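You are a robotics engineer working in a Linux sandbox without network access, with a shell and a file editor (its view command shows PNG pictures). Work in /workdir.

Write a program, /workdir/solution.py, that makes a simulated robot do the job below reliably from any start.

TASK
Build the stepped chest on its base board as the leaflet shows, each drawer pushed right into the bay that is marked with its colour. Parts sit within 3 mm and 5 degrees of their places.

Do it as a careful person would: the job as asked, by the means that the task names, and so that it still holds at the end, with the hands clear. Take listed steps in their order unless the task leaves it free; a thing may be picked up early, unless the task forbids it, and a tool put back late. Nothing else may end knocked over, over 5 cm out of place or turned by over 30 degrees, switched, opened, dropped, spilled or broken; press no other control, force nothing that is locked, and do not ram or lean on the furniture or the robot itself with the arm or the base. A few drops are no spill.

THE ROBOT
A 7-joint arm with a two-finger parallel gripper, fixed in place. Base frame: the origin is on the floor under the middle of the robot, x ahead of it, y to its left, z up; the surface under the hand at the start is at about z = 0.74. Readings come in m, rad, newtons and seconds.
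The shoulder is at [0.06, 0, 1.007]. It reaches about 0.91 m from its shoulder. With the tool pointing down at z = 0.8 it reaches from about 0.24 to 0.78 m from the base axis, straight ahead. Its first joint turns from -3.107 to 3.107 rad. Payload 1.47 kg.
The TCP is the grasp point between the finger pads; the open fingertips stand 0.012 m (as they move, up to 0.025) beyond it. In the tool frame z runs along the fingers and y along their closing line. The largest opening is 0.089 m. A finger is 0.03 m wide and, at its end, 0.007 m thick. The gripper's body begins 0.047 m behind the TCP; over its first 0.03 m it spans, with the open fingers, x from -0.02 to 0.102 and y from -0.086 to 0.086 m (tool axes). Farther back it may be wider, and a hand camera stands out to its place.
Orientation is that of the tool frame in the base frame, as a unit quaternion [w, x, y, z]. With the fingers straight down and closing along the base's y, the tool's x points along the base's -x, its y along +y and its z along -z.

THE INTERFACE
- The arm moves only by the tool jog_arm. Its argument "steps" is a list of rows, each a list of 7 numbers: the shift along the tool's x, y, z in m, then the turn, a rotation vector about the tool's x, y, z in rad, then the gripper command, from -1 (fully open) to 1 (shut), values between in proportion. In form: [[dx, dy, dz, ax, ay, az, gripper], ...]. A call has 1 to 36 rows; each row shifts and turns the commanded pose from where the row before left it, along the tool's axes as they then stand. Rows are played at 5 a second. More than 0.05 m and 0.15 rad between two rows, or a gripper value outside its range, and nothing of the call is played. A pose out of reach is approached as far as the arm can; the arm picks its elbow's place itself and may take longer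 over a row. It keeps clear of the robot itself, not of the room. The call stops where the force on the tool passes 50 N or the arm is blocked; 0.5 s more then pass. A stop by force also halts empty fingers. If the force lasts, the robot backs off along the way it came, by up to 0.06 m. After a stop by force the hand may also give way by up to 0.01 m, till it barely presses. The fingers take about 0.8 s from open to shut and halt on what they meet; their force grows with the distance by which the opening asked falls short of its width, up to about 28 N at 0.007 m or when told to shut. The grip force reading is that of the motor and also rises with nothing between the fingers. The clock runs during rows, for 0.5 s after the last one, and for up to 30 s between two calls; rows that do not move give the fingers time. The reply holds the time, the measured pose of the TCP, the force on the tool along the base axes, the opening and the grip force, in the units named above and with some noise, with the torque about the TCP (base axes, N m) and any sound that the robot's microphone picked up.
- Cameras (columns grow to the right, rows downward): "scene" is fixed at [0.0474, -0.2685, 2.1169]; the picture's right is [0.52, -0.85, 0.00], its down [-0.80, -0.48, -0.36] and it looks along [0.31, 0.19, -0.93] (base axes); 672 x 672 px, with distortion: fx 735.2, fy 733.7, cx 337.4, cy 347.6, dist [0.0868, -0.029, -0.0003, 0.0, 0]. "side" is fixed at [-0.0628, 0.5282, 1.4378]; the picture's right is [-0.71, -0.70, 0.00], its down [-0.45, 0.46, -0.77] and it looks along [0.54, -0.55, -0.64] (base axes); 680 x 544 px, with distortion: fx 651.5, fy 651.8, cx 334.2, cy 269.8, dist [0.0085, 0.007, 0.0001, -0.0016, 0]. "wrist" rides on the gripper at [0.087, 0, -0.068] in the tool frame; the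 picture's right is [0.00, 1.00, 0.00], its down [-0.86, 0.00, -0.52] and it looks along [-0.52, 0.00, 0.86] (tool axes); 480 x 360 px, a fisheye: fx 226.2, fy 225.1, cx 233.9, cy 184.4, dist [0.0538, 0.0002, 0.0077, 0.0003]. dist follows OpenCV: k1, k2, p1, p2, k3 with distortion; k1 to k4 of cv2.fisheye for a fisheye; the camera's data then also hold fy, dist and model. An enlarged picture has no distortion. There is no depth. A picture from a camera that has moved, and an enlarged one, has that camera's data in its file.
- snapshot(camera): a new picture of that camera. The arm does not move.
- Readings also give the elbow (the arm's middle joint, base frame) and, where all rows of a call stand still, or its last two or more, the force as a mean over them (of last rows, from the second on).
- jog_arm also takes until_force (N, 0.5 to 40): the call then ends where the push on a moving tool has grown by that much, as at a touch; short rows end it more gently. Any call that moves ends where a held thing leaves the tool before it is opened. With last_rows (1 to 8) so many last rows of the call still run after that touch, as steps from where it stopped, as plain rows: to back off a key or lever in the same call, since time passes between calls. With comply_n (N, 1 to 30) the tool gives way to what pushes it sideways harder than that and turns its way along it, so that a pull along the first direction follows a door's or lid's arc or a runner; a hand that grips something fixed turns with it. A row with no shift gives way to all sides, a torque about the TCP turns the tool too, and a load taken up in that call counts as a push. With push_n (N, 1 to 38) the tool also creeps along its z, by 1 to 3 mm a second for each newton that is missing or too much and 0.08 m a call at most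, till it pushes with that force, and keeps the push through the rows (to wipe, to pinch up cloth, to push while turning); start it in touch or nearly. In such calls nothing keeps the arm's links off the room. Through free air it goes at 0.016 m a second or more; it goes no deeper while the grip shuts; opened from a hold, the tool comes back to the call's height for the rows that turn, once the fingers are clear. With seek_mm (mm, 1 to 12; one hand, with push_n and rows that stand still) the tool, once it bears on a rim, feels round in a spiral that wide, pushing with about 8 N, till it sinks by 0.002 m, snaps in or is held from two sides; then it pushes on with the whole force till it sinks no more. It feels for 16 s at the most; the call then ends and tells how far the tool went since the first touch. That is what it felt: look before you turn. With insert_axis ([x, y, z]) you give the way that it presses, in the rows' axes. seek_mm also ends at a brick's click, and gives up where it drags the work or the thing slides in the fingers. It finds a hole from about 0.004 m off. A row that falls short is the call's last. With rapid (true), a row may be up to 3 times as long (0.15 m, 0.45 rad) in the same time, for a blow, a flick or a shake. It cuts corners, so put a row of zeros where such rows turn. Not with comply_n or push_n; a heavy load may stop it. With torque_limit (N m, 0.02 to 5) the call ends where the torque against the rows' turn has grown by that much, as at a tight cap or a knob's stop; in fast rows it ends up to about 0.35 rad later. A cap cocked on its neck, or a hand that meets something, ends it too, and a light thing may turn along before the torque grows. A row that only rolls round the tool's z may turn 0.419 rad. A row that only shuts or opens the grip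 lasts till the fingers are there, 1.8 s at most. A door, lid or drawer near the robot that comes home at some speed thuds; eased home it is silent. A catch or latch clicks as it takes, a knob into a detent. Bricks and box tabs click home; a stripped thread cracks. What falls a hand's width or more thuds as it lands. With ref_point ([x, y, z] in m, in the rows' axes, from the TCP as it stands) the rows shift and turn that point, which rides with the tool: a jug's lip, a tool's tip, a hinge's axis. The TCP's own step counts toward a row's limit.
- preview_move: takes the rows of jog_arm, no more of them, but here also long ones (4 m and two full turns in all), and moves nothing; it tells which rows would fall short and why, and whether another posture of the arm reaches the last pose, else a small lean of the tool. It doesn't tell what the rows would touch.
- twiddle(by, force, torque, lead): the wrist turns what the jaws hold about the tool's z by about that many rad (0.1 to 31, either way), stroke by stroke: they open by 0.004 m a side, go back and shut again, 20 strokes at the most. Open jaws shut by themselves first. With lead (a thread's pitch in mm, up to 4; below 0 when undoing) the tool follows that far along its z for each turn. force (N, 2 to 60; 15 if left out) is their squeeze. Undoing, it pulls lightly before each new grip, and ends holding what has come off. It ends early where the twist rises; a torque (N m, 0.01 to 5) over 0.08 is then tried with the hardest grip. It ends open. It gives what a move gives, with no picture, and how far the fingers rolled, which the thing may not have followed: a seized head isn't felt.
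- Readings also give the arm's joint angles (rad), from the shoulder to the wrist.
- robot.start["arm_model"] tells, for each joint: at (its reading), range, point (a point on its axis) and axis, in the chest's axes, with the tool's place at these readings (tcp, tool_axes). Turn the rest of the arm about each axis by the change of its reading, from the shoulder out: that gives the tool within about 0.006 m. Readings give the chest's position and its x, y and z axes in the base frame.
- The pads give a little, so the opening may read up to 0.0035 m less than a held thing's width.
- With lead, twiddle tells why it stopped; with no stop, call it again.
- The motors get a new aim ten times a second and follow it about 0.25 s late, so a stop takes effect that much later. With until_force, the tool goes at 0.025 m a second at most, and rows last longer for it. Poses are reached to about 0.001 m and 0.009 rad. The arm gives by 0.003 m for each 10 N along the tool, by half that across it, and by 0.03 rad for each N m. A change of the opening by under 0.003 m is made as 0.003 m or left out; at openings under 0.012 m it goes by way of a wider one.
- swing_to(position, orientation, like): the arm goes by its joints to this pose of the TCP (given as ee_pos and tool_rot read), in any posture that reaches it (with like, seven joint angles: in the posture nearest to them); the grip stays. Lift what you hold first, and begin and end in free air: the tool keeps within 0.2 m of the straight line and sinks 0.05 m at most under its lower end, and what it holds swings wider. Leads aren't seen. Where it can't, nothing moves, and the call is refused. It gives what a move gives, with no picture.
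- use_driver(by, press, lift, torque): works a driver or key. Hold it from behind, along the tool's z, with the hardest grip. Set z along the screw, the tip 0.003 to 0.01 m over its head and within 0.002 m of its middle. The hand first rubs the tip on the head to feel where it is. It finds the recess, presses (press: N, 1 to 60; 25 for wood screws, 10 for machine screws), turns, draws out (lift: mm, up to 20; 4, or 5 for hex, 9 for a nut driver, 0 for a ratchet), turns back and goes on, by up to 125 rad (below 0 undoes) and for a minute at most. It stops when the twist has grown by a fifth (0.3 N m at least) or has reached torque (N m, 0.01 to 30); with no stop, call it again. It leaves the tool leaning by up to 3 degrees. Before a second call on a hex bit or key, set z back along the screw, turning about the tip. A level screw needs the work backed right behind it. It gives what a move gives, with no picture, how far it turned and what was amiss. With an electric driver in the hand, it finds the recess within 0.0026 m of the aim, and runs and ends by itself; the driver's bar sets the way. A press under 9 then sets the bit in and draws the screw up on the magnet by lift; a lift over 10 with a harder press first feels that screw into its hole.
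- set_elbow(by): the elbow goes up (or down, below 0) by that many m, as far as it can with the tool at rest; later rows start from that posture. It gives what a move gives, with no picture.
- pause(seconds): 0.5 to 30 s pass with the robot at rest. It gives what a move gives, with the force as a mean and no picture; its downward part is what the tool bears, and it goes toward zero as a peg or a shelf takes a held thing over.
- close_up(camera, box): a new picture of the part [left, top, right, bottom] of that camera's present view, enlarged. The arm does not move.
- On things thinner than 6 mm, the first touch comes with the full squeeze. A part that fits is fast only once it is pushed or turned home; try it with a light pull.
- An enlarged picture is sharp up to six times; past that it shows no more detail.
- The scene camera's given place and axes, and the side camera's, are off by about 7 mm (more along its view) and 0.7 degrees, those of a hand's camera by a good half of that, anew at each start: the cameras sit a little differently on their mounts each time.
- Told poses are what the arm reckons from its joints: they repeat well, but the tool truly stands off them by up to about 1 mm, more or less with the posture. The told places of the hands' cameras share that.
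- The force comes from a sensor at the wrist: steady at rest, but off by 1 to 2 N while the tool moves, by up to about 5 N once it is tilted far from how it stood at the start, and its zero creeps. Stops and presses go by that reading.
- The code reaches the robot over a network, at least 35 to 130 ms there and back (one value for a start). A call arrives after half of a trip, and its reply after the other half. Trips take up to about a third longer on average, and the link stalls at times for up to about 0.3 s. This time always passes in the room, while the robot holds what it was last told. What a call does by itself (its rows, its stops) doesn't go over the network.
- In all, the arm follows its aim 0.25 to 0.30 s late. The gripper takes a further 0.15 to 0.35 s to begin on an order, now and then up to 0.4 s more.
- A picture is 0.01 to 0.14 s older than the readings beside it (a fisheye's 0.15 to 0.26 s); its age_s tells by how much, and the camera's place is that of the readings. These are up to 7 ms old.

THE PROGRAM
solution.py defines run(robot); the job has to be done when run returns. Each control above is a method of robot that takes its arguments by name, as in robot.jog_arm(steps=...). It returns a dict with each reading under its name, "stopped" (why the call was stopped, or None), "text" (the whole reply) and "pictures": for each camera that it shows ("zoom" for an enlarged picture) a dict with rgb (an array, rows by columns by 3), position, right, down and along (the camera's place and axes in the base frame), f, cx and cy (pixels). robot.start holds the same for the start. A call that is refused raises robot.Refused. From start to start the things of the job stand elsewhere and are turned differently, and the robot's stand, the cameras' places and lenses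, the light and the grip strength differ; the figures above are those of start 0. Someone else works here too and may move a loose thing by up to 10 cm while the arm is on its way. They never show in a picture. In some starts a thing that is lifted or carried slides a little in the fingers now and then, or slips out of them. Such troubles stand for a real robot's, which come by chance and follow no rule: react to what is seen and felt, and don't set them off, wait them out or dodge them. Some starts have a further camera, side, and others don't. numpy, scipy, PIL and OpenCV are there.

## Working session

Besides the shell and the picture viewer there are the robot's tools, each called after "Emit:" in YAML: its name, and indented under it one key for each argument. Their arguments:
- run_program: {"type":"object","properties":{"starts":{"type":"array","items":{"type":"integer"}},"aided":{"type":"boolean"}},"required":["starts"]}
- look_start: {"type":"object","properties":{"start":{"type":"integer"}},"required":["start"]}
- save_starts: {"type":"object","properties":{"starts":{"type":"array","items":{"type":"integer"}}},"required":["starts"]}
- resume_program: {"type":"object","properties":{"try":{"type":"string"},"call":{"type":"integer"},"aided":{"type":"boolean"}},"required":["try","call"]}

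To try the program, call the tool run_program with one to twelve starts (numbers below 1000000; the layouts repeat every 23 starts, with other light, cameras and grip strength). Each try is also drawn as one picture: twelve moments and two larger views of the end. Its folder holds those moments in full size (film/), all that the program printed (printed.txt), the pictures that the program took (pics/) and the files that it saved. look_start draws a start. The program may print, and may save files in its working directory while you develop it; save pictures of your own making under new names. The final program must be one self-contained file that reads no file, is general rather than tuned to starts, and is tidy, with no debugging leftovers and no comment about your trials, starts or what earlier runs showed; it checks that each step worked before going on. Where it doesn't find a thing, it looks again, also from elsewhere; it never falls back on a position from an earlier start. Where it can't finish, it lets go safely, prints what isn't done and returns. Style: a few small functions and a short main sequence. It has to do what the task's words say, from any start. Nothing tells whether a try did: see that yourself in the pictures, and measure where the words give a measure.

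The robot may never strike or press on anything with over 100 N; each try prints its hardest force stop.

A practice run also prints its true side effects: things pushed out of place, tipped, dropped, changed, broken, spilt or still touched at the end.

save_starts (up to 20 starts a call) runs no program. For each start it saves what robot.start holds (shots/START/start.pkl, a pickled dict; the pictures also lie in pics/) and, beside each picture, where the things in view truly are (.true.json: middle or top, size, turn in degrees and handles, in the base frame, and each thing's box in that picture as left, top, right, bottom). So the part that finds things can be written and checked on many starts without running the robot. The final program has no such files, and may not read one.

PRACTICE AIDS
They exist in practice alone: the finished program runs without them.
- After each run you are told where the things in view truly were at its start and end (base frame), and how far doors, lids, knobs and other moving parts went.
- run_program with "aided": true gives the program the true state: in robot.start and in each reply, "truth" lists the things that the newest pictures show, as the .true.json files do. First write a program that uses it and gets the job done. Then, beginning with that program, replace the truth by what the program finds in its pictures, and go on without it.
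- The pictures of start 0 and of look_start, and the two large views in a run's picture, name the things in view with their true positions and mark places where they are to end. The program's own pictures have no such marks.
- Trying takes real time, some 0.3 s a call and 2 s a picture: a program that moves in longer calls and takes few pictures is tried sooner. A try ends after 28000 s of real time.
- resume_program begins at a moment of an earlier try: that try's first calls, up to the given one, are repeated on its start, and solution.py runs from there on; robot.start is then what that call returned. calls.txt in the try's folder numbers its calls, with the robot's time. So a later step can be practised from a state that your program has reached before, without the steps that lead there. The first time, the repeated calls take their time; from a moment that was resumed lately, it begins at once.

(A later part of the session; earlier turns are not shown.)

```bash
cd /workdir; cat > mont.py <<'E'
import sys,cv2,numpy as np
out=sys.argv[1]; cols=int(sys.argv[2]); size=int(sys.argv[3]); fs=sys.argv[4:]
ims=[]
for f in fs:
    i=cv2.imread(f); s=size/max(i.shape[:2]); i=cv2.resize(i,None,fx=s,fy=s,interpolation=cv2.INTER_CUBIC if s>1 else cv2.INTER_AREA)
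    ims.append(i)
H=max(i.shape[0] for i in ims);W=max(i.shape[1] for i in ims)
rows=(len(ims)+cols-1)//cols
o=np.zeros((rows*H,cols*W,3),np.uint8)
for k,i in enumerate(ims):
    o[k//cols*H:k//cols*H+i.shape[0],k%cols*W:k%cols*W+i.shape[1]]=i
cv2.imwrite(out,o)
E
P=runs/002_start0/pics; python3 mont.py m0.png 3 672 $P/00[1-6]_zoom.png;python3 mont.py m1.png 3 672 $P/00[7-9]_zoom.png $P/01[0-2]_zoom.png
```

```text
(no output)
```

View /workdir/m0.png

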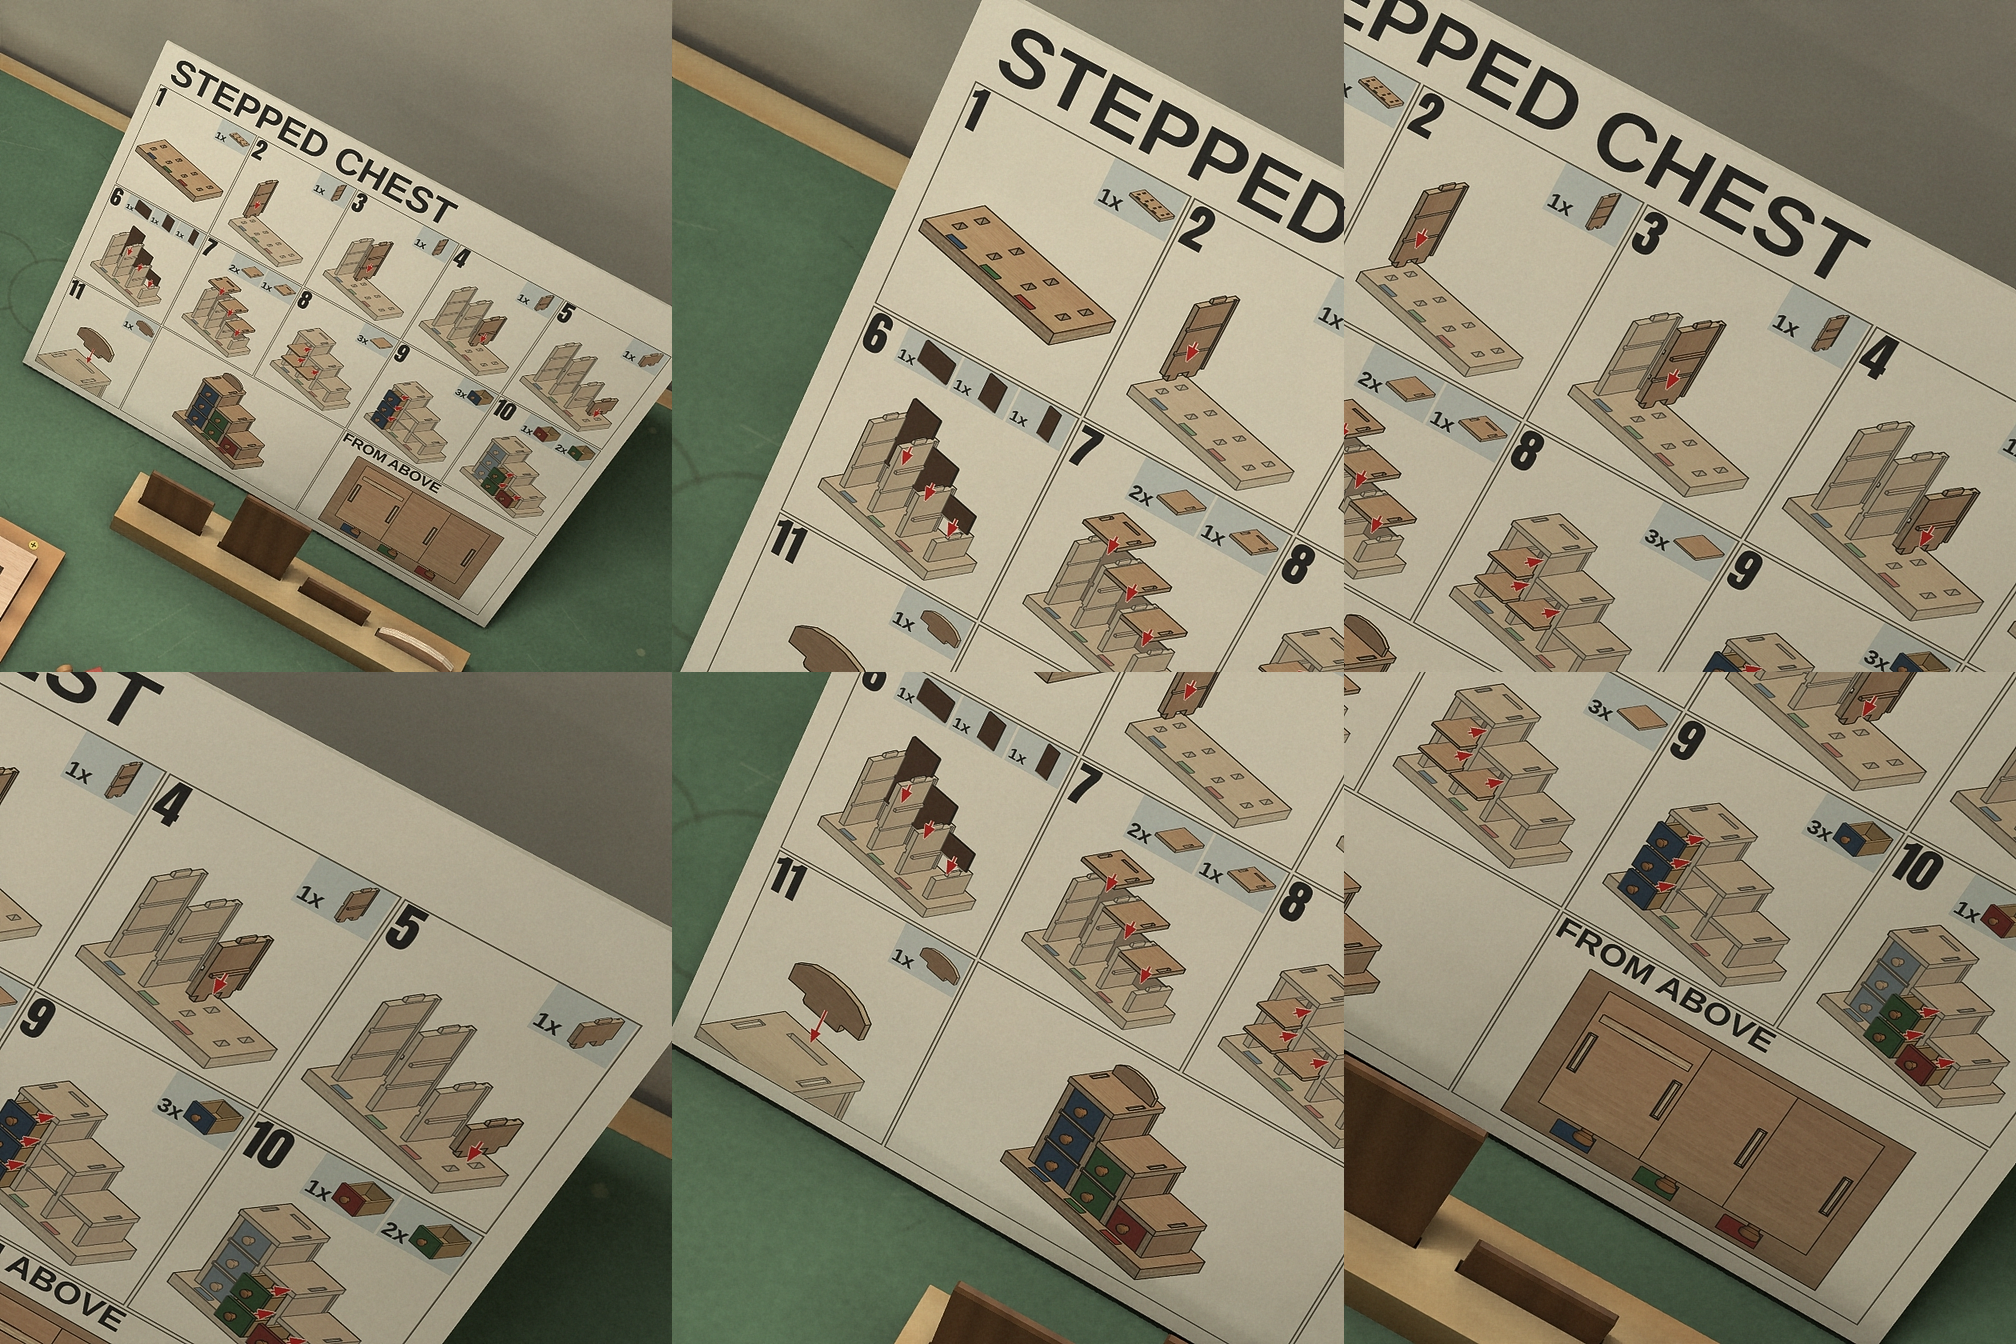

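View /workdir/m1.png

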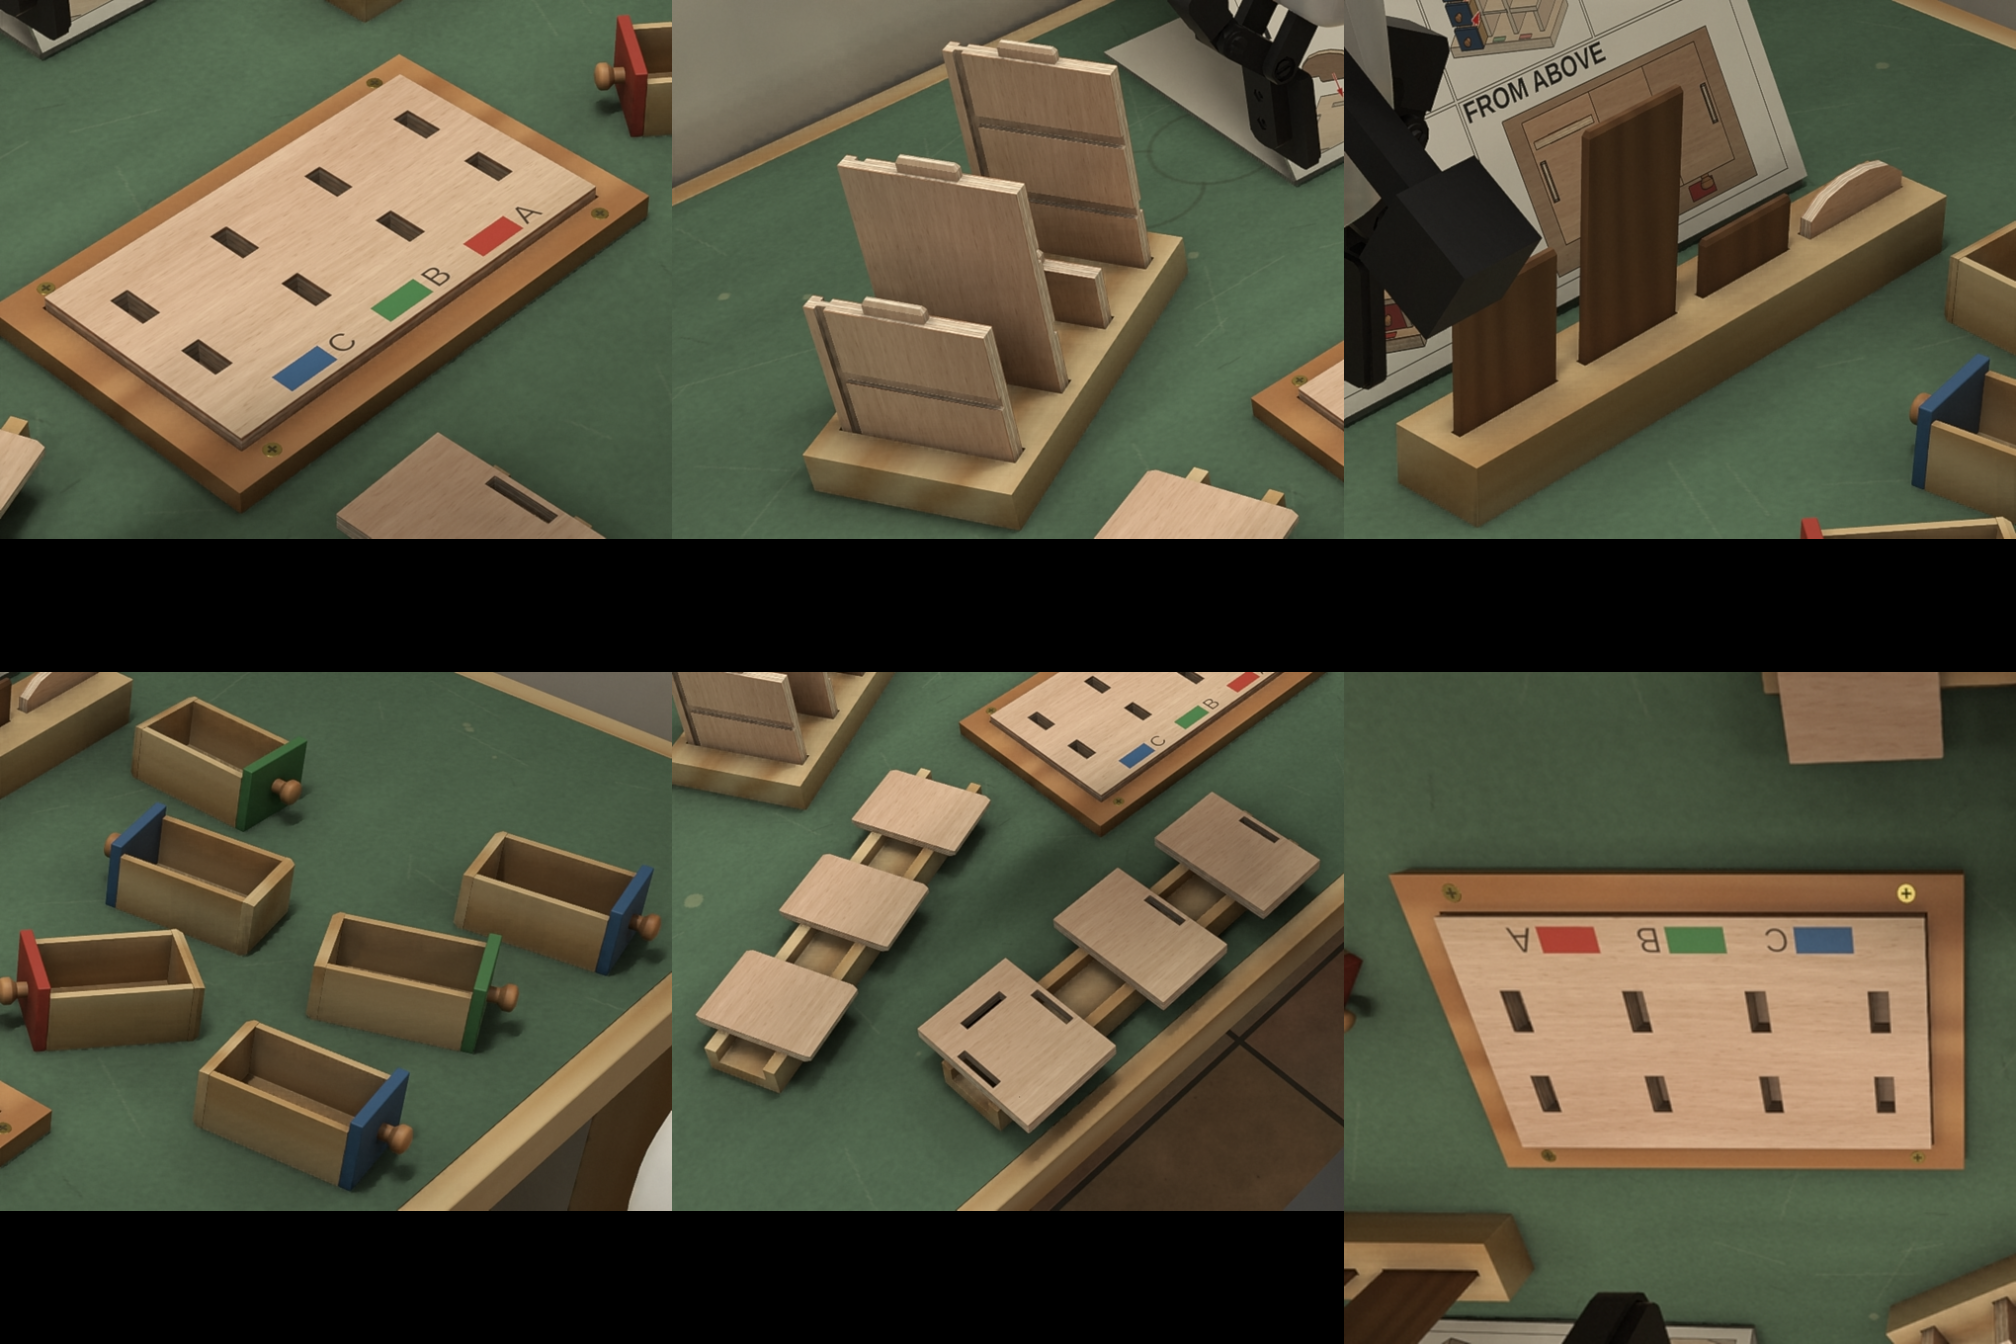

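```bash
cd /workdir; python3 - <<'E'
import json,glob,pickle,numpy as np
for i in range(12):
    d=pickle.load(open(f'shots/{i}/start.pkl','rb'))
    T={}
    for f in glob.glob(f'shots/{i}/pics/*.true.json'):
        for t in json.load(open(f))['things']:
            T[(t['name'],tuple(t['centre']))]=t
    print(i,d['ee_pos'],d['tool_rot'],d['joint angles'],d['chest position'],list(d['pictures']))
    s=''
    for (n,c),t in T.items():
        if n in('tall end upright','tall back panel','wide top board','crest strip','tall inner upright') or 'base' in n: s+=f"{n[:10]} {c} {t['yaw']:.0f}; "
    print('   ',s)
    print('   ',[(n[:5],c[0],c[1],t['yaw']) for (n,c),t in T.items() if 'shelf' in n or 'drawer' in n])
E
```

```text
0 [0.454, 0.1009, 1.006] [0.0, 0.001, 1.0, 0.0] [1.611, -0.648, -1.091, 2.138, -0.576, 1.377, -2.396] [0.0, -0.0, 1.0071] ['scene', 'wrist', 'side']
    tall end u (0.686, 0.182, 0.819) -61; tall inner (0.736, 0.093, 0.819) -61; tall back  (0.648, -0.281, 0.807) -90; wide top b (0.335, 0.253, 0.764) -88; crest stri (0.647, -0.421, 0.77) -90; 
    [('blue ', 0.496, -0.339, 99.0), ('shelf', 0.458, 0.334, -68.0), ('blue ', 0.347, -0.231, -82.0), ('shelf', 0.49, 0.255, -68.0), ('blue ', 0.348, -0.447, -79.0)]
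1 [0.3937, 0.2432, 1.0509] [0.0, 0.001, 1.0, 0.0] [0.777, -0.227, -0.131, 2.037, -0.03, 1.33, -2.484] [0.0001, 0.0001, 1.0069] ['scene', 'wrist', 'side']
    tall end u (0.748, 0.235, 0.819) -66; tall inner (0.789, 0.142, 0.819) -66; tall back  (0.712, -0.211, 0.807) -100; wide top b (0.396, 0.358, 0.764) -89; crest stri (0.687, -0.348, 0.77) -100; 
    [('blue ', 0.54, -0.307, -34.0), ('shelf', 0.555, 0.4, -91.0), ('blue ', 0.419, -0.243, -92.0), ('shelf', 0.553, 0.315, -91.0), ('blue ', 0.403, -0.454, -84.0)]
2 [0.3703, 0.1286, 0.9997] [0.0, 0.0, 1.0, 0.0] [1.187, -0.623, -0.644, 2.384, -0.372, 1.297, -2.398] [0.0001, 0.0002, 1.0069] ['scene', 'wrist', 'side']
    tall end u (0.667, 0.249, 0.819) -71; tall inner (0.701, 0.153, 0.819) -71; tall back  (0.621, -0.237, 0.807) -85; wide top b (0.323, 0.389, 0.764) -90; crest stri (0.634, -0.377, 0.77) -85; 
    [('blue ', 0.498, -0.231, -109.0), ('shelf', 0.438, 0.476, -65.0), ('blue ', 0.355, -0.119, -124.0), ('shelf', 0.474, 0.399, -65.0), ('blue ', 0.363, -0.325, 57.0)]
3 [0.3969, 0.2965, 0.997] [0.0, 0.0, 1.0, 0.001] [0.721, -0.089, 0.0, 2.053, 0.0, 1.176, -2.421] [0.0001, 0.0001, 1.0071] ['scene', 'wrist', 'side']
    tall end u (0.764, 0.299, 0.819) -55; tall inner (0.823, 0.216, 0.819) -55; tall back  (0.673, -0.248, 0.807) -94; wide top b (0.394, 0.438, 0.764) -91; crest stri (0.664, -0.388, 0.77) -94; 
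    [('blue ', 0.559, -0.197, -91.0), ('shelf', 0.564, 0.478, -77.0), ('blue ', 0.436, -0.123, 84.0), ('shelf', 0.584, 0.395, -77.0), ('blue ', 0.399, -0.358, -72.0)]
4 [0.4461, 0.1236, 1.032] [0.001, 0.0, 1.0, 0.001] [1.553, -0.548, -1.002, 2.089, -0.463, 1.389, -2.428] [0.0, -0.0001, 1.007] ['scene', 'wrist', 'side']
    tall end u (0.724, 0.332, 0.819) -102; tall inner (0.704, 0.232, 0.819) -102; tall back  (0.668, -0.298, 0.807) -90; wide top b (0.373, 0.389, 0.764) -81; crest stri (0.668, -0.438, 0.77) -90; 
    [('blue ', 0.549, -0.27, -78.0), ('shelf', 0.582, 0.393, -106.0), ('blue ', 0.412, -0.121, -75.0), ('shelf', 0.558, 0.312, -106.0), ('blue ', 0.434, -0.404, -73.0)]
5 [0.4629, -0.0134, 0.9915] [0.0, 0.0, 1.0, 0.0] [1.464, 1.096, -2.028, 2.133, 0.929, 1.66, 2.33] [-0.0001, 0.0, 1.0071] ['scene', 'wrist', 'side']
    tall end u (0.662, 0.192, 0.819) -61; tall inner (0.712, 0.103, 0.819) -61; tall back  (0.604, -0.389, 0.807) -89; wide top b (0.374, 0.235, 0.764) -100; crest stri (0.605, -0.529, 0.77) -89; 
    [('blue ', 0.489, -0.367, -105.0), ('shelf', 0.481, 0.332, -78.0), ('blue ', 0.355, -0.236, 173.0), ('shelf', 0.498, 0.249, -78.0), ('blue ', 0.376, -0.477, 16.0)]
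6 [0.3328, 0.3943, 1.0257] [0.0, 0.0, 1.0, -0.001] [0.953, 0.003, 0.014, 1.868, 0.0, 1.272, -2.175] [0.0, -0.0001, 1.0069] ['scene', 'wrist', 'side']
    tall end u (0.665, 0.326, 0.819) -88; tall inner (0.669, 0.224, 0.819) -88; tall back  (0.656, -0.316, 0.807) -94; wide top b (0.408, 0.421, 0.764) -88; crest stri (0.647, -0.456, 0.77) -94; 
    [('blue ', 0.541, -0.318, -90.0), ('shelf', 0.518, 0.378, -80.0), ('blue ', 0.411, -0.175, 135.0), ('shelf', 0.533, 0.294, -80.0), ('blue ', 0.445, -0.474, 18.0)]
7 [0.4671, -0.1623, 1.0072] [0.0, 0.0, 1.0, 0.0] [-0.997, -0.154, 0.581, 2.063, 0.091, 1.21, 2.69] [0.0, -0.0001, 1.0069] ['scene', 'wrist', 'side']
    tall end u (0.759, 0.162, 0.819) -80; tall inner (0.778, 0.062, 0.819) -80; tall back  (0.652, -0.364, 0.807) -94; wide top b (0.389, 0.229, 0.764) -86; crest stri (0.643, -0.504, 0.77) -94; 
    [('blue ', 0.539, -0.386, -85.0), ('shelf', 0.583, 0.288, -75.0), ('blue ', 0.43, -0.258, -88.0), ('shelf', 0.605, 0.206, -75.0), ('blue ', 0.395, -0.493, 158.0)]
8 [0.337, -0.3797, 1.0003] [0.0, 0.0, 1.0, 0.0] [-0.906, -0.019, -0.035, 1.967, 0.0, 1.194, 2.201] [0.0001, 0.0, 1.0071] ['scene', 'wrist', 'side']
    tall end u (0.692, 0.076, 0.819) -54; tall inner (0.751, -0.007, 0.819) -54; tall back  (0.658, -0.327, 0.807) -100; wide top b (0.367, 0.189, 0.764) -102; crest stri (0.634, -0.465, 0.77) -100; 
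    [('blue ', 0.523, -0.404, -93.0), ('shelf', 0.509, 0.233, -103.0), ('blue ', 0.361, -0.304, -80.0), ('shelf', 0.489, 0.15, -103.0), ('blue ', 0.371, -0.556, 61.0)]
9 [0.4207, -0.1927, 1.0764] [0.0, 0.0, 1.0, 0.0] [-0.756, -0.244, 0.23, 1.976, 0.056, 1.405, 2.601] [-0.0, 0.0, 1.0069] ['scene', 'wrist', 'side']
    tall end u (0.718, 0.119, 0.819) -68; tall inner (0.756, 0.024, 0.819) -68; tall back  (0.6, -0.383, 0.807) -86; wide top b (0.358, 0.309, 0.764) -93; crest stri (0.61, -0.523, 0.77) -86; 
    [('blue ', 0.492, -0.354, -89.0), ('shelf', 0.477, 0.262, -60.0), ('blue ', 0.387, -0.235, -101.0), ('shelf', 0.52, 0.189, -60.0), ('blue ', 0.41, -0.489, -87.0)]
10 [0.4187, -0.1957, 1.0544] [-0.001, 0.0, 1.0, 0.0] [-0.761, -0.244, 0.232, 2.039, 0.058, 1.344, 2.592] [-0.0001, 0.0001, 1.007] ['scene', 'wrist', 'side']
    tall end u (0.741, 0.358, 0.819) -110; tall inner (0.707, 0.262, 0.819) -110; tall back  (0.61, -0.2, 0.807) -90; wide top b (0.378, 0.487, 0.764) -90; crest stri (0.61, -0.34, 0.77) -90; 
    [('blue ', 0.497, -0.213, -99.0), ('shelf', 0.499, 0.487, -90.0), ('blue ', 0.342, -0.001, 54.0), ('shelf', 0.499, 0.402, -90.0), ('blue ', 0.395, -0.346, 79.0)]
11 [0.415, 0.2013, 1.0482] [0.0, 0.0, 1.0, -0.001] [0.956, -0.262, -0.387, 2.059, -0.103, 1.328, -2.536] [0.0001, 0.0001, 1.007] ['scene', 'wrist', 'side']
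    tall end u (0.669, 0.181, 0.819) -96; tall inner (0.658, 0.08, 0.819) -96; tall back  (0.632, -0.372, 0.807) -85; wide top b (0.368, 0.327, 0.764) -98; crest stri (0.645, -0.512, 0.77) -85; 
    [('blue ', 0.531, -0.364, -95.0), ('shelf', 0.479, 0.346, -86.0), ('blue ', 0.385, -0.284, -68.0), ('shelf', 0.484, 0.261, -86.0), ('blue ', 0.354, -0.455, -112.0)]
```

```bash
cd /workdir; cat > dev.py <<'E'
import numpy as np, pickle
from scipy.spatial.transform import Rotation as Rot
def pose(p,R):
    T=np.eye(4);T[:3,:3]=R;T[:3,3]=p;return T
def rz(a): return Rot.from_rotvec([0,0,a]).as_matrix()
def ry(a): return Rot.from_rotvec([0,a,0]).as_matrix()
def rx(a): return Rot.from_rotvec([a,0,0]).as_matrix()
DOWN=np.diag([-1.,1,-1])
def down(yaw=0,tilt=0,roll=0): return rz(yaw)@ry(-tilt)@rx(roll)@DOWN
class Arm:
    def __init__(s,robot):
        s.r=robot;s.last=robot.start;s.g=-1;s.log=[]
    def T(s):
        q=s.last['tool_rot'];return pose(s.last['ee_pos'],Rot.from_quat([q[1],q[2],q[3],q[0]]).as_matrix())
    def play(s,path,**k):
        cur=s.T();rows=[]
        for T in path:
            D=np.linalg.inv(cur)@T;rows.append([*map(float,D[:3,3]),*map(float,Rot.from_matrix(D[:3,:3]).as_rotvec()),s.g]);cur=T
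        for i in range(0,len(rows),36):
            s.last=s.r.jog_arm(steps=rows[i:i+36],**k)
            if s.last['stopped']: print('STOP',s.last['stopped']);break
    def go(s,T,spin=0,step=.04,still=2):
        A=s.T();D=T[:3,:3]@A[:3,:3].T
        dy=np.arctan2(D[1,0]-D[0,1],D[0,0]+D[1,1])
        rest=Rot.from_matrix(A[:3,:3].T@rz(-dy)@T[:3,:3]).as_rotvec();dy+=spin*2*np.pi
        n=int(max(np.linalg.norm(T[:3,3]-A[:3,3])/step,(abs(dy)+np.linalg.norm(rest))/.14))+1
        s.play([pose(A[:3,3]+(T[:3,3]-A[:3,3])*u,rz(dy*u)@A[:3,:3]@Rot.from_rotvec(rest*u).as_matrix()) for u in np.arange(1,n+1)/n]+[T]*still)
        E=np.linalg.inv(T)@s.T()
        print('go',np.round(T[:3,3],3),'err',np.round(E[:3,3]*1e3,1),np.round(Rot.from_matrix(E[:3,:3]).as_rotvec()*1e3),s.last['joint angles'],s.last['time_s'],s.last["joints allow a turn about the tool's z of"])
    def zoom(s,cam,box):
        r=s.r.close_up(camera=cam,box=[float(b) for b in box]);return r['pictures']['zoom']
E
cat > solution.py <<'E'
import sys,os,time
print(os.getcwd(), os.path.exists('/workdir/dev.py'))
sys.path.insert(0,'/workdir')
from dev import *
def run(robot):
    a=Arm(robot)
    a.go(pose([.5,0,1.0],down(0)))
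    r=robot.snapshot(camera='wrist');print(r.keys())
    a.go(pose([.5,-.05,1.0],down(0)))
    a.go(pose([.5,-.1,1.0],down(0)))
    a.go(pose([.5,-.15,1.0],down(0)))
    a.go(pose([.5,-.2,1.0],down(0)))
    a.go(pose([.5,-.05,.95],down(0,.3)))
    a.go(pose([.5,.05,.95],down(0,.3)))
    a.go(pose([.5,.05,.95],down(-1.5,0)))
    a.go(pose([.5,.05,.95],down(-3,0)))
    a.go(pose([.5,-.05,.95],down(-4.5,0)))
    a.go(pose([.5,-.05,.95],down(0,0)))
    for g in (-1,-.5,0,.5,.8,1):
        a.g=g;a.play([a.T()]*6);print(g,a.last['grip_width'],a.last['grasp_force'],a.last['ee_pos'])
        a.zoom('side',[250,100,480,300])
    print(robot.preview_move(steps=[[0,0,0,0,0,3,1]])['text'])
E
```

```text
(no output)
```

Emit:
run_program:
  starts: [0]

```text
start 0: the program ran to its end; ended at 38 s after 25 calls; force stops 0; side effects: none; picture: runs/003_start0/film.png
truly, at the start (base frame, m): tall end upright middle [0.686, 0.182, 0.819], turned -61.0 degrees; tall inner upright middle [0.736, 0.093, 0.819], turned -61.0 degrees; medium upright middle [0.662, 0.224, 0.797], turned -61.0 degrees; short upright middle [0.711, 0.138, 0.775], turned -61.0 degrees; tall back panel middle [0.648, -0.281, 0.807], turned -90.0 degrees; medium back panel middle [0.648, -0.212, 0.787], turned -90.0 degrees; short back panel middle [0.647, -0.351, 0.775], turned -90.0 degrees; wide top board middle [0.335, 0.253, 0.764], turned -88.0 degrees; narrow top board middle [0.338, 0.15, 0.764], turned -88.0 degrees; narrow top board middle [0.341, 0.057, 0.764], turned -88.0 degrees; crest strip middle [0.647, -0.421, 0.77], turned -90.0 degrees; blue chest drawer middle [0.496, -0.339, 0.758], turned 99.0 degrees; shelf board middle [0.458, 0.334, 0.763], turned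 -68.0 degrees; blue chest drawer middle [0.347, -0.231, 0.758], turned -82.0 degrees; shelf board middle [0.49, 0.255, 0.763], turned -68.0 degrees; blue chest drawer middle [0.348, -0.447, 0.758], turned -79.0 degrees
truly, at the end (base frame, m): tall end upright middle [0.686, 0.182, 0.819], turned -61.0 degrees; tall inner upright middle [0.736, 0.093, 0.819], turned -61.0 degrees; medium upright middle [0.662, 0.224, 0.797], turned -61.0 degrees; short upright middle [0.711, 0.138, 0.775], turned -61.0 degrees; tall back panel middle [0.648, -0.281, 0.807], turned -90.0 degrees; medium back panel middle [0.648, -0.212, 0.787], turned -90.0 degrees; short back panel middle [0.647, -0.351, 0.775], turned -90.0 degrees; wide top board middle [0.335, 0.253, 0.764], turned -88.0 degrees; narrow top board middle [0.338, 0.15, 0.764], turned -88.0 degrees; narrow top board middle [0.341, 0.057, 0.764], turned -88.0 degrees; crest strip middle [0.647, -0.421, 0.77], turned -90.0 degrees; blue chest drawer middle [0.496, -0.339, 0.758], turned 99.0 degrees; shelf board middle [0.458, 0.334, 0.763], turned -68.0 degrees; blue chest drawer middle [0.347, -0.231, 0.758], turned -82.0 degrees; shelf board middle [0.49, 0.255, 0.763], turned -68.0 degrees; blue chest drawer middle [0.348, -0.447, 0.758], turned -79.0 degrees
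/workdir/runs/003_start0 True
go [0.5 0.  1. ] err [ 0.2  0.1 -0.3] [0. 0. 2.] [1.576, -0.695, -1.255, 2.03, -0.663, 1.407, -2.606] 1.6 [6.109, -0.698]
dict_keys(['stopped', 'text', 'taken', 'pictures'])
go [ 0.5  -0.05  1.  ] err [-0.4 -0.2  0.6] [-2.  0.  2.] [1.499, -0.733, -1.267, 2.016, -0.7, 1.431, -2.695] 3.1 [6.283, -0.524]
go [ 0.5 -0.1  1. ] err [ 0.   0.4 -0.4] [ 0.  0. -2.] [1.443, -0.763, -1.29, 1.983, -0.733, 1.457, -2.791] 4.5 [6.283, -0.524]
go [ 0.5  -0.15  1.  ] err [-0.3  0.1  0.2] [ 0.  0. -2.] [1.408, -0.789, -1.333, 1.93, -0.766, 1.48, -2.887] 5.9 [6.283, -0.349]
go [ 0.5 -0.2  1. ] err [-0.1  0.2  0.2] [ 0.  0. -2.] [1.401, -0.824, -1.382, 1.855, -0.806, 1.511, -2.978] 7.3 [6.283, -0.175]
go [ 0.5  -0.05  0.95] err [-0.2 -0.1 -0.2] [0. 1. 2.] [1.255, -0.864, -1.194, 2.381, -0.998, 1.035, -2.546] 9.1 [6.283, -0.524]
go [0.5  0.05 0.95] err [ 0.2 -0.1 -0.2] [0. 1. 2.] [1.436, -0.735, -1.159, 2.388, -0.948, 0.986, -2.334] 10.7 [5.934, -0.873]
go [0.5  0.05 0.95] err [-0.   0.2 -0.2] [ 0. -6. -1.] [1.515, -0.309, -1.309, 2.157, -0.342, 1.091, -1.258] 14.3 [4.538, -2.269]
go [0.5  0.05 0.95] err [-0.5  0.3  0. ] [ 4.  6. -3.] [1.218, -0.159, -1.066, 2.175, -0.159, 1.044, 0.093] 17.5 [2.967, -3.84]
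go [ 0.5  -0.05  0.95] err [-0.1 -0.   0.3] [-4. -5.  3.] [0.92, -0.124, -1.002, 2.162, -0.117, 1.052, 1.34] 20.7 [1.745, -5.061]
go [ 0.5  -0.05  0.95] err [0.  0.1 0.5] [6. 0. 2.] [0.305, -0.075, -0.407, 2.169, -0.04, 1.04, 3.063] 24.5 [0.0, -6.109]
-1 0.0888 0.0 [0.5001, -0.05, 0.9496]
-0.5 0.0667 0.0 [0.5001, -0.05, 0.9496]
0 0.0449 0.0 [0.5, -0.05, 0.9496]
0.5 0.0221 0.1 [0.5001, -0.05, 0.9496]
0.8 0.0079 0.0 [0.5001, -0.05, 0.9496]
1 0.0 22.6 [0.5001, -0.05, 0.9496]
would fall short: row 1 (row 1: joint 7 at its end (1 is at the shoulder); short by 0.0 m and 2.025 rad; another posture of the arm reaches the last pose)
```

```bash
cd /workdir; ls runs/003_start0/pics | grep png; python3 mont.py m0.png 3 600 runs/003_start0/pics/*zoom.png
```

```text
000_scene.png
000_side.png
000_wrist.png
002_wrist.png
018_zoom.png
020_zoom.png
022_zoom.png
025_zoom.png
027_zoom.png
029_zoom.png
```

View /workdir/m0.png

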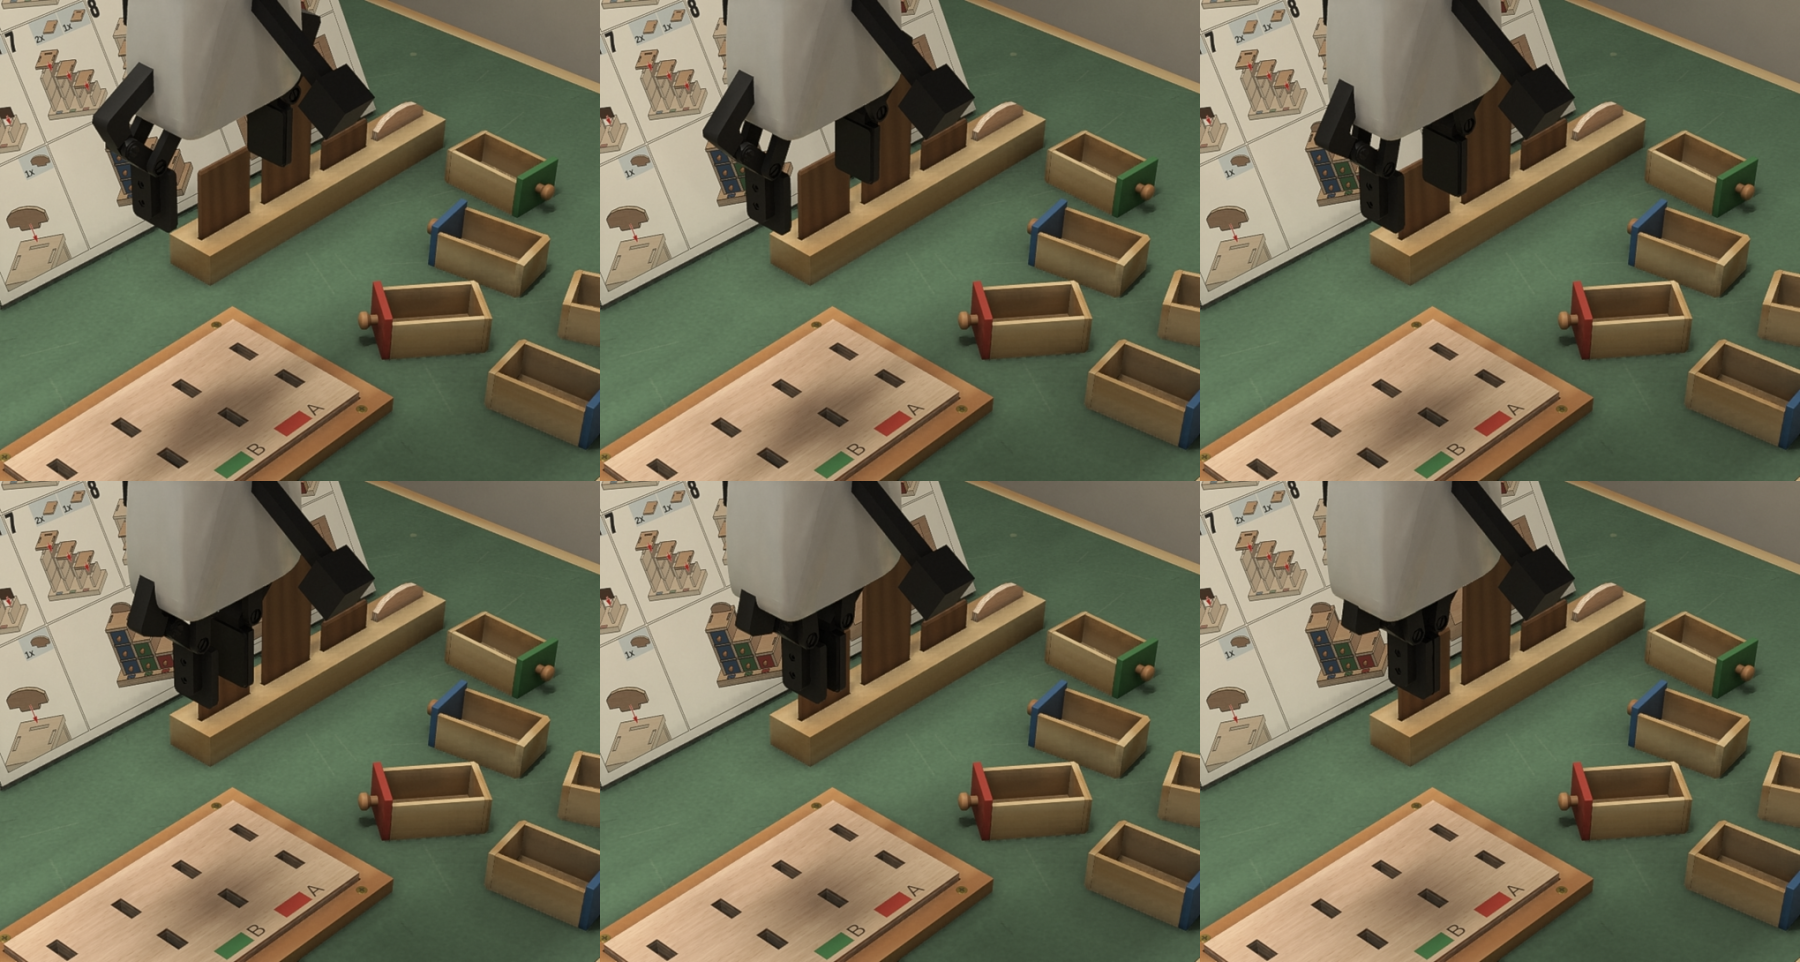

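```bash
cd /workdir; cat >> dev.py <<'E'
def project(c,P):
    P=np.asarray(P,float);Q=(P-c['position'])@np.array([c['right'],c['down'],c['along']]).T
    xy=Q[...,:2]/Q[...,2:];m=c.get('model')
    if m=='fisheye':
        r=np.hypot(Q[...,0],Q[...,1])+1e-12;t=np.arctan2(r,Q[...,2]);k=c['dist']
        xy=Q[...,:2]*(t*(1+k[0]*t**2+k[1]*t**4+k[2]*t**6+k[3]*t**8)/r)[...,None]
    elif m=='radial':
        k=c['dist'];r2=(xy**2).sum(-1,keepdims=True);xy=xy*(1+k[0]*r2+k[1]*r2**2)
    return xy*[c['f'],c.get('fy',c['f'])]+[c['cx'],c['cy']]
def campose(c): return pose(c['position'],np.array([c['right'],c['down'],c['along']]).T)
def wristcam(a):
    c=dict(a.r.start['pictures']['wrist']);q=a.r.start['tool_rot']
    T0=pose(a.r.start['ee_pos'],Rot.from_quat([q[1],q[2],q[3],q[0]]).as_matrix())
    C=a.T()@np.linalg.inv(T0)@campose(c)
    c.update(position=C[:3,3],right=C[:3,0],down=C[:3,1],along=C[:3,2]);return c
def frame(a,p,r,tag=''):
    pts=np.array(p)+np.array([[x,y,z] for x in(-1,1) for y in(-1,1) for z in (-1,1)])*np.array(r)
    uv=project(wristcam(a),pts);lo=np.maximum(uv.min(0),0);hi=np.minimum(uv.max(0),[480,360])
    z=a.zoom('wrist',[*lo,*hi]);z['T']=a.T();z['tag']=tag;z['q']=a.last['joint angles'];a.log.append(z);return z
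def aim(p,yaw,tilt,dist,off=.35,roll=0):
    R=down(yaw,tilt,roll);d=R@np.array([-np.sin(off),0,np.cos(off)])
    return pose(np.array(p)-d*dist-R@np.array([.087,0,-.068]),R)
E
python3 - <<'E'
from dev import *
import json
c=json.load(open('runs/002_start0/pics/012_zoom.json'))
def bp(u,v,z):
    d=np.array(c['along'])+np.array(c['right'])*(u-c['cx'])/c['f']+np.array(c['down'])*(v-c['cy'])/c['f'];p=np.array(c['position']);return p+d*(z-p[2])/d[2]
for u,v in [(1440,915),(1927,915),(1932,1148),(1521,1146),(1517,1011),(1879,1011),(1545,1094),(1885,1094)]: print(bp((u-1344)/1.4,(v-672)/1.4,.755))
E
```

```text
[ 0.44878289 -0.13964106  0.755     ]
[0.44915233 0.08412339 0.755     ]
[0.57711772 0.08312278 0.755     ]
[ 0.57539635 -0.14493807  0.755     ]
[ 0.49573824 -0.12016043  0.755     ]
[0.49603928 0.05898034 0.755     ]
[ 0.54254761 -0.12117399  0.755     ]
[0.5428558  0.05908364 0.755     ]
```

```bash
cd /workdir; cat > solution.py <<'E'
import sys
sys.path.insert(0,'/workdir')
from dev import *
def run(robot):
    a=Arm(robot)
    def view(p,r,yaw,tilt,dist,tag,off=.35,roll=0,subs=()):
        T=aim(p,yaw,tilt,dist,off,roll)
        a.go(T,still=3);frame(a,p,r,tag)
        for q,rr in subs: frame(a,q,rr,tag)
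    B=[.512,-.03,.755];rb=[.07,.12,.0]
    for yaw,tilt,d,off,roll in [(0,0,.26,.1,0),(0,.2,.24,.45,0),(-.8,0,.26,.4,0),(-1.57,0,.26,.0,0),(-1.57,0,.3,.55,0),(-2.3,0,.28,.3,.2),(-3.14,0,.26,.0,0),(-3.14,0,.3,.5,0),(-3.9,0,.28,.3,-.2),(-4.7,0,.28,.1,0),(-4.7,0,.3,.5,0),(-5.4,0,.27,.4,0)]:
        view(B,rb,yaw,tilt,d,'base',off,roll)
    pickle.dump(a.log,open('log.pkl','wb'))
    a.go(pose([.5,-.2,1.0],down(-5.9)),still=0)
    for p in ([.648,-.245,.8],[.648,-.385,.77]):
        for yaw,tilt,d,off in [(.4,0,.27,.6),(.9,0,.26,.55),(1.57,0,.26,.3),(.4,0,.26,0)]:
            view(p,[.02,.075,.05],yaw,tilt,d,'panels',off)
    p=[.347,-.231,.758]
    for yaw,tilt,d,off in [(.3,0,.17,.55),(1,0,.17,.6),(1.7,0,.17,.6),(2.4,0,.17,.6),(3.2,0,.17,.6),(3.2,0,.17,0)]:
        view(p,[.05,.03,.02],yaw,tilt,d,'drawer',off)
    for p,tag in (([.341,.057,.764],'narrow'),([.335,.253,.764],'wide'),([.458,.334,.763],'shelf')):
        for yaw,tilt,d,off in [(3.14,0,.17,0),(3.14,0,.19,.6),(4.0,0,.19,.6),(4.7,0,.19,.6),(2.2,0,.19,.6)]:
            view(p,[.05,.04,.005],yaw,tilt,d,tag,off)
    a.go(pose([.5,.2,1.05],down(4.5)),still=0)
    U=[.70,.16,.82]
    ups=[([.686,.182,.85],[.04,.03,.045]),([.736,.093,.85],[.04,.03,.045]),([.662,.224,.81],[.04,.03,.04]),([.711,.138,.785],[.04,.03,.025])]
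    for yaw,tilt,d,off in [(5.2,0,.3,.6),(5.8,0,.3,.6),(6.4,0,.3,.6),(6.0,0,.3,.25),(4.6,0,.3,.4),(4.6,0,.3,.1)]:
        view(U,[.07,.09,.07],yaw,tilt,d,'up',off,subs=ups)
    a.go(pose([.55,.1,1.08],down(3.14)),still=0)
    a.go(pose([.55,.1,1.08],down(1.8)),still=0)
    for yaw,tilt,d,off in [(1.8,0,.3,.6),(1.2,0,.3,.6),(.7,0,.3,.6)]:
        view(U,[.07,.09,.07],yaw,tilt,d,'up',off,subs=ups)
    pickle.dump(a.log,open('log.pkl','wb'))
E
```

```text
(no output)
```

Emit:
run_program:
  starts: [0]

```text
start 0: the program ran to its end; ended at 136 s after 140 calls; force stops 0; side effects: none; picture: runs/004_start0/film.png
truly, at the start (base frame, m): tall end upright middle [0.686, 0.182, 0.819], turned -61.0 degrees; tall inner upright middle [0.736, 0.093, 0.819], turned -61.0 degrees; medium upright middle [0.662, 0.224, 0.797], turned -61.0 degrees; short upright middle [0.711, 0.138, 0.775], turned -61.0 degrees; tall back panel middle [0.648, -0.281, 0.807], turned -90.0 degrees; medium back panel middle [0.648, -0.212, 0.787], turned -90.0 degrees; short back panel middle [0.647, -0.351, 0.775], turned -90.0 degrees; wide top board middle [0.335, 0.253, 0.764], turned -88.0 degrees; narrow top board middle [0.338, 0.15, 0.764], turned -88.0 degrees; narrow top board middle [0.341, 0.057, 0.764], turned -88.0 degrees; crest strip middle [0.647, -0.421, 0.77], turned -90.0 degrees; blue chest drawer middle [0.496, -0.339, 0.758], turned 99.0 degrees; shelf board middle [0.458, 0.334, 0.763], turned -68.0 degrees; blue chest drawer middle [0.347, -0.231, 0.758], turned -82.0 degrees; shelf board middle [0.49, 0.255, 0.763], turned -68.0 degrees; blue chest drawer middle [0.348, -0.447, 0.758], turned -79.0 degrees
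truly, at the end (base frame, m): tall end upright middle [0.686, 0.182, 0.819], turned -61.0 degrees; tall inner upright middle [0.736, 0.093, 0.819], turned -61.0 degrees; medium upright middle [0.662, 0.224, 0.797], turned -61.0 degrees; short upright middle [0.711, 0.138, 0.775], turned -61.0 degrees; tall back panel middle [0.648, -0.281, 0.807], turned -90.0 degrees; medium back panel middle [0.648, -0.212, 0.787], turned -90.0 degrees; short back panel middle [0.647, -0.351, 0.775], turned -90.0 degrees; wide top board middle [0.335, 0.253, 0.764], turned -88.0 degrees; narrow top board middle [0.338, 0.15, 0.764], turned -88.0 degrees; narrow top board middle [0.341, 0.057, 0.764], turned -88.0 degrees; crest strip middle [0.647, -0.421, 0.77], turned -90.0 degrees; blue chest drawer middle [0.496, -0.339, 0.758], turned 99.0 degrees; shelf board middle [0.458, 0.334, 0.763], turned -68.0 degrees; blue chest drawer middle [0.347, -0.231, 0.758], turned -82.0 degrees; shelf board middle [0.49, 0.255, 0.763], turned -68.0 degrees; blue chest drawer middle [0.348, -0.447, 0.758], turned -79.0 degrees
-0.005, 0.733, -0.106] 84.1 [3.142, -2.967]
go [0.335 0.273 0.853] err [ 0.3 -0.3 -0.4] [-3. -3. -1.] [0.88, -0.091, -0.096, 2.501, -0.021, 0.731, -0.761] 86.5 [3.84, -2.269]
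go [0.347 0.237 0.853] err [ 0.1 -0.8 -0.7] [-1. -2.  1.] [0.74, -0.141, -0.051, 2.553, -0.009, 0.73, 1.637] 91.4 [1.396, -4.712]
go [0.371 0.334 0.865] err [-0.4  0.   0.8] [-2.  6. -2.] [0.805, 0.094, 0.019, 2.248, -0.009, 0.798, 0.829] 94.0 [2.269, -3.84]
go [0.478 0.334 0.852] err [0.3 0.2 0.3] [-0. -8.  0.] [0.695, 0.353, -0.026, 1.929, 0.017, 0.864, 0.661] 95.9 [2.967, -4.363]
go [0.471 0.349 0.852] err [-0.3 -0.3  0.3] [ 0.  0. -4.] [0.644, 0.363, 0.066, 1.918, -0.031, 0.862, -0.136] 98.5 [3.84, -3.491]
go [0.458 0.354 0.852] err [ 0.3 -0.4 -0.5] [-3.  0. -1.] [0.557, 0.347, 0.185, 1.944, -0.084, 0.855, -0.771] 100.8 [4.014, -2.793]
go [0.47  0.318 0.852] err [ 0.4  0.1 -0.1] [ 4. -2.  5.] [0.806, 0.302, -0.157, 2.011, 0.065, 0.831, 1.56] 105.7 [1.571, -5.236]
go [0.5  0.2  1.05] err [ 0.5  0.3 -1. ] [-3. -3. -3.] [0.524, 0.012, -0.096, 1.785, -0.002, 1.342, -0.932] 109.7 [3.84, -2.094]
go [0.661 0.233 1.   ] err [ 0.4 -0.3  1.1] [ 0.  0. -1.] [0.428, 0.653, -0.101, 1.038, 0.061, 1.454, -1.717] 112.1 [5.061, -1.396]
go [0.627 0.198 1.   ] err [0.5 0.8 0. ] [6. 1. 1.] [0.342, 0.45, -0.005, 1.346, 0.0, 1.349, -2.32] 114.6 [5.76, -0.698]
go [0.618 0.15  1.   ] err [-0.5 -0.4 -0.1] [-4. -0.  1.] [0.206, 0.358, 0.068, 1.484, -0.021, 1.3, -2.983] 117.0 [6.283, 0.0]
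go [0.712 0.156 1.043] err [ 7.7 -3.4  4.3] [ -4.   3. -34.] [0.237, 0.974, -0.009, 0.356, 0.012, 1.81, -2.66] 118.7 [5.76, -0.349]
go [0.703 0.19  1.028] err [-5.3 -2.2 -1.3] [  -3.    0. -196.] [0.304, 0.963, -0.106, 0.405, 0.089, 1.773, -1.393] 121.5 [4.538, -1.745]
go [0.694 0.103 1.051] err [0.1 0.1 0. ] [ 3. -3.  1.] [0.182, 0.709, -0.04, 0.791, 0.023, 1.646, -1.307] 123.5 [4.538, -1.92]
go [0.55 0.1  1.08] err [-0.5 -0.1  0.6] [-2.  8.  2.] [0.37, 0.068, -0.175, 1.641, 0.009, 1.426, 0.199] 126.5 [2.793, -3.142]
go [0.55 0.1  1.08] err [ 0.5 -0.2 -0.3] [ 0.  0. -5.] [0.391, 0.079, -0.201, 1.625, 0.016, 1.44, 1.525] 129.2 [1.571, -4.538]
go [0.719 0.08  1.   ] err [-0.2  0.9  1.1] [-9. -5.  1.] [0.209, 0.796, -0.202, 0.805, 0.148, 1.562, 1.407] 131.4 [1.745, -4.712]
go [0.67  0.083 1.   ] err [-0.5 -0.3 -0.2] [ 3. -5. -3.] [0.354, 0.524, -0.318, 1.262, 0.162, 1.375, 1.984] 133.8 [1.222, -5.236]
go [0.637 0.107 1.   ] err [-0.3 -0.4 -0.5] [0. 0. 2.] [0.52, 0.422, -0.438, 1.429, 0.18, 1.328, 2.517] 136.0 [0.524, -5.76]
```

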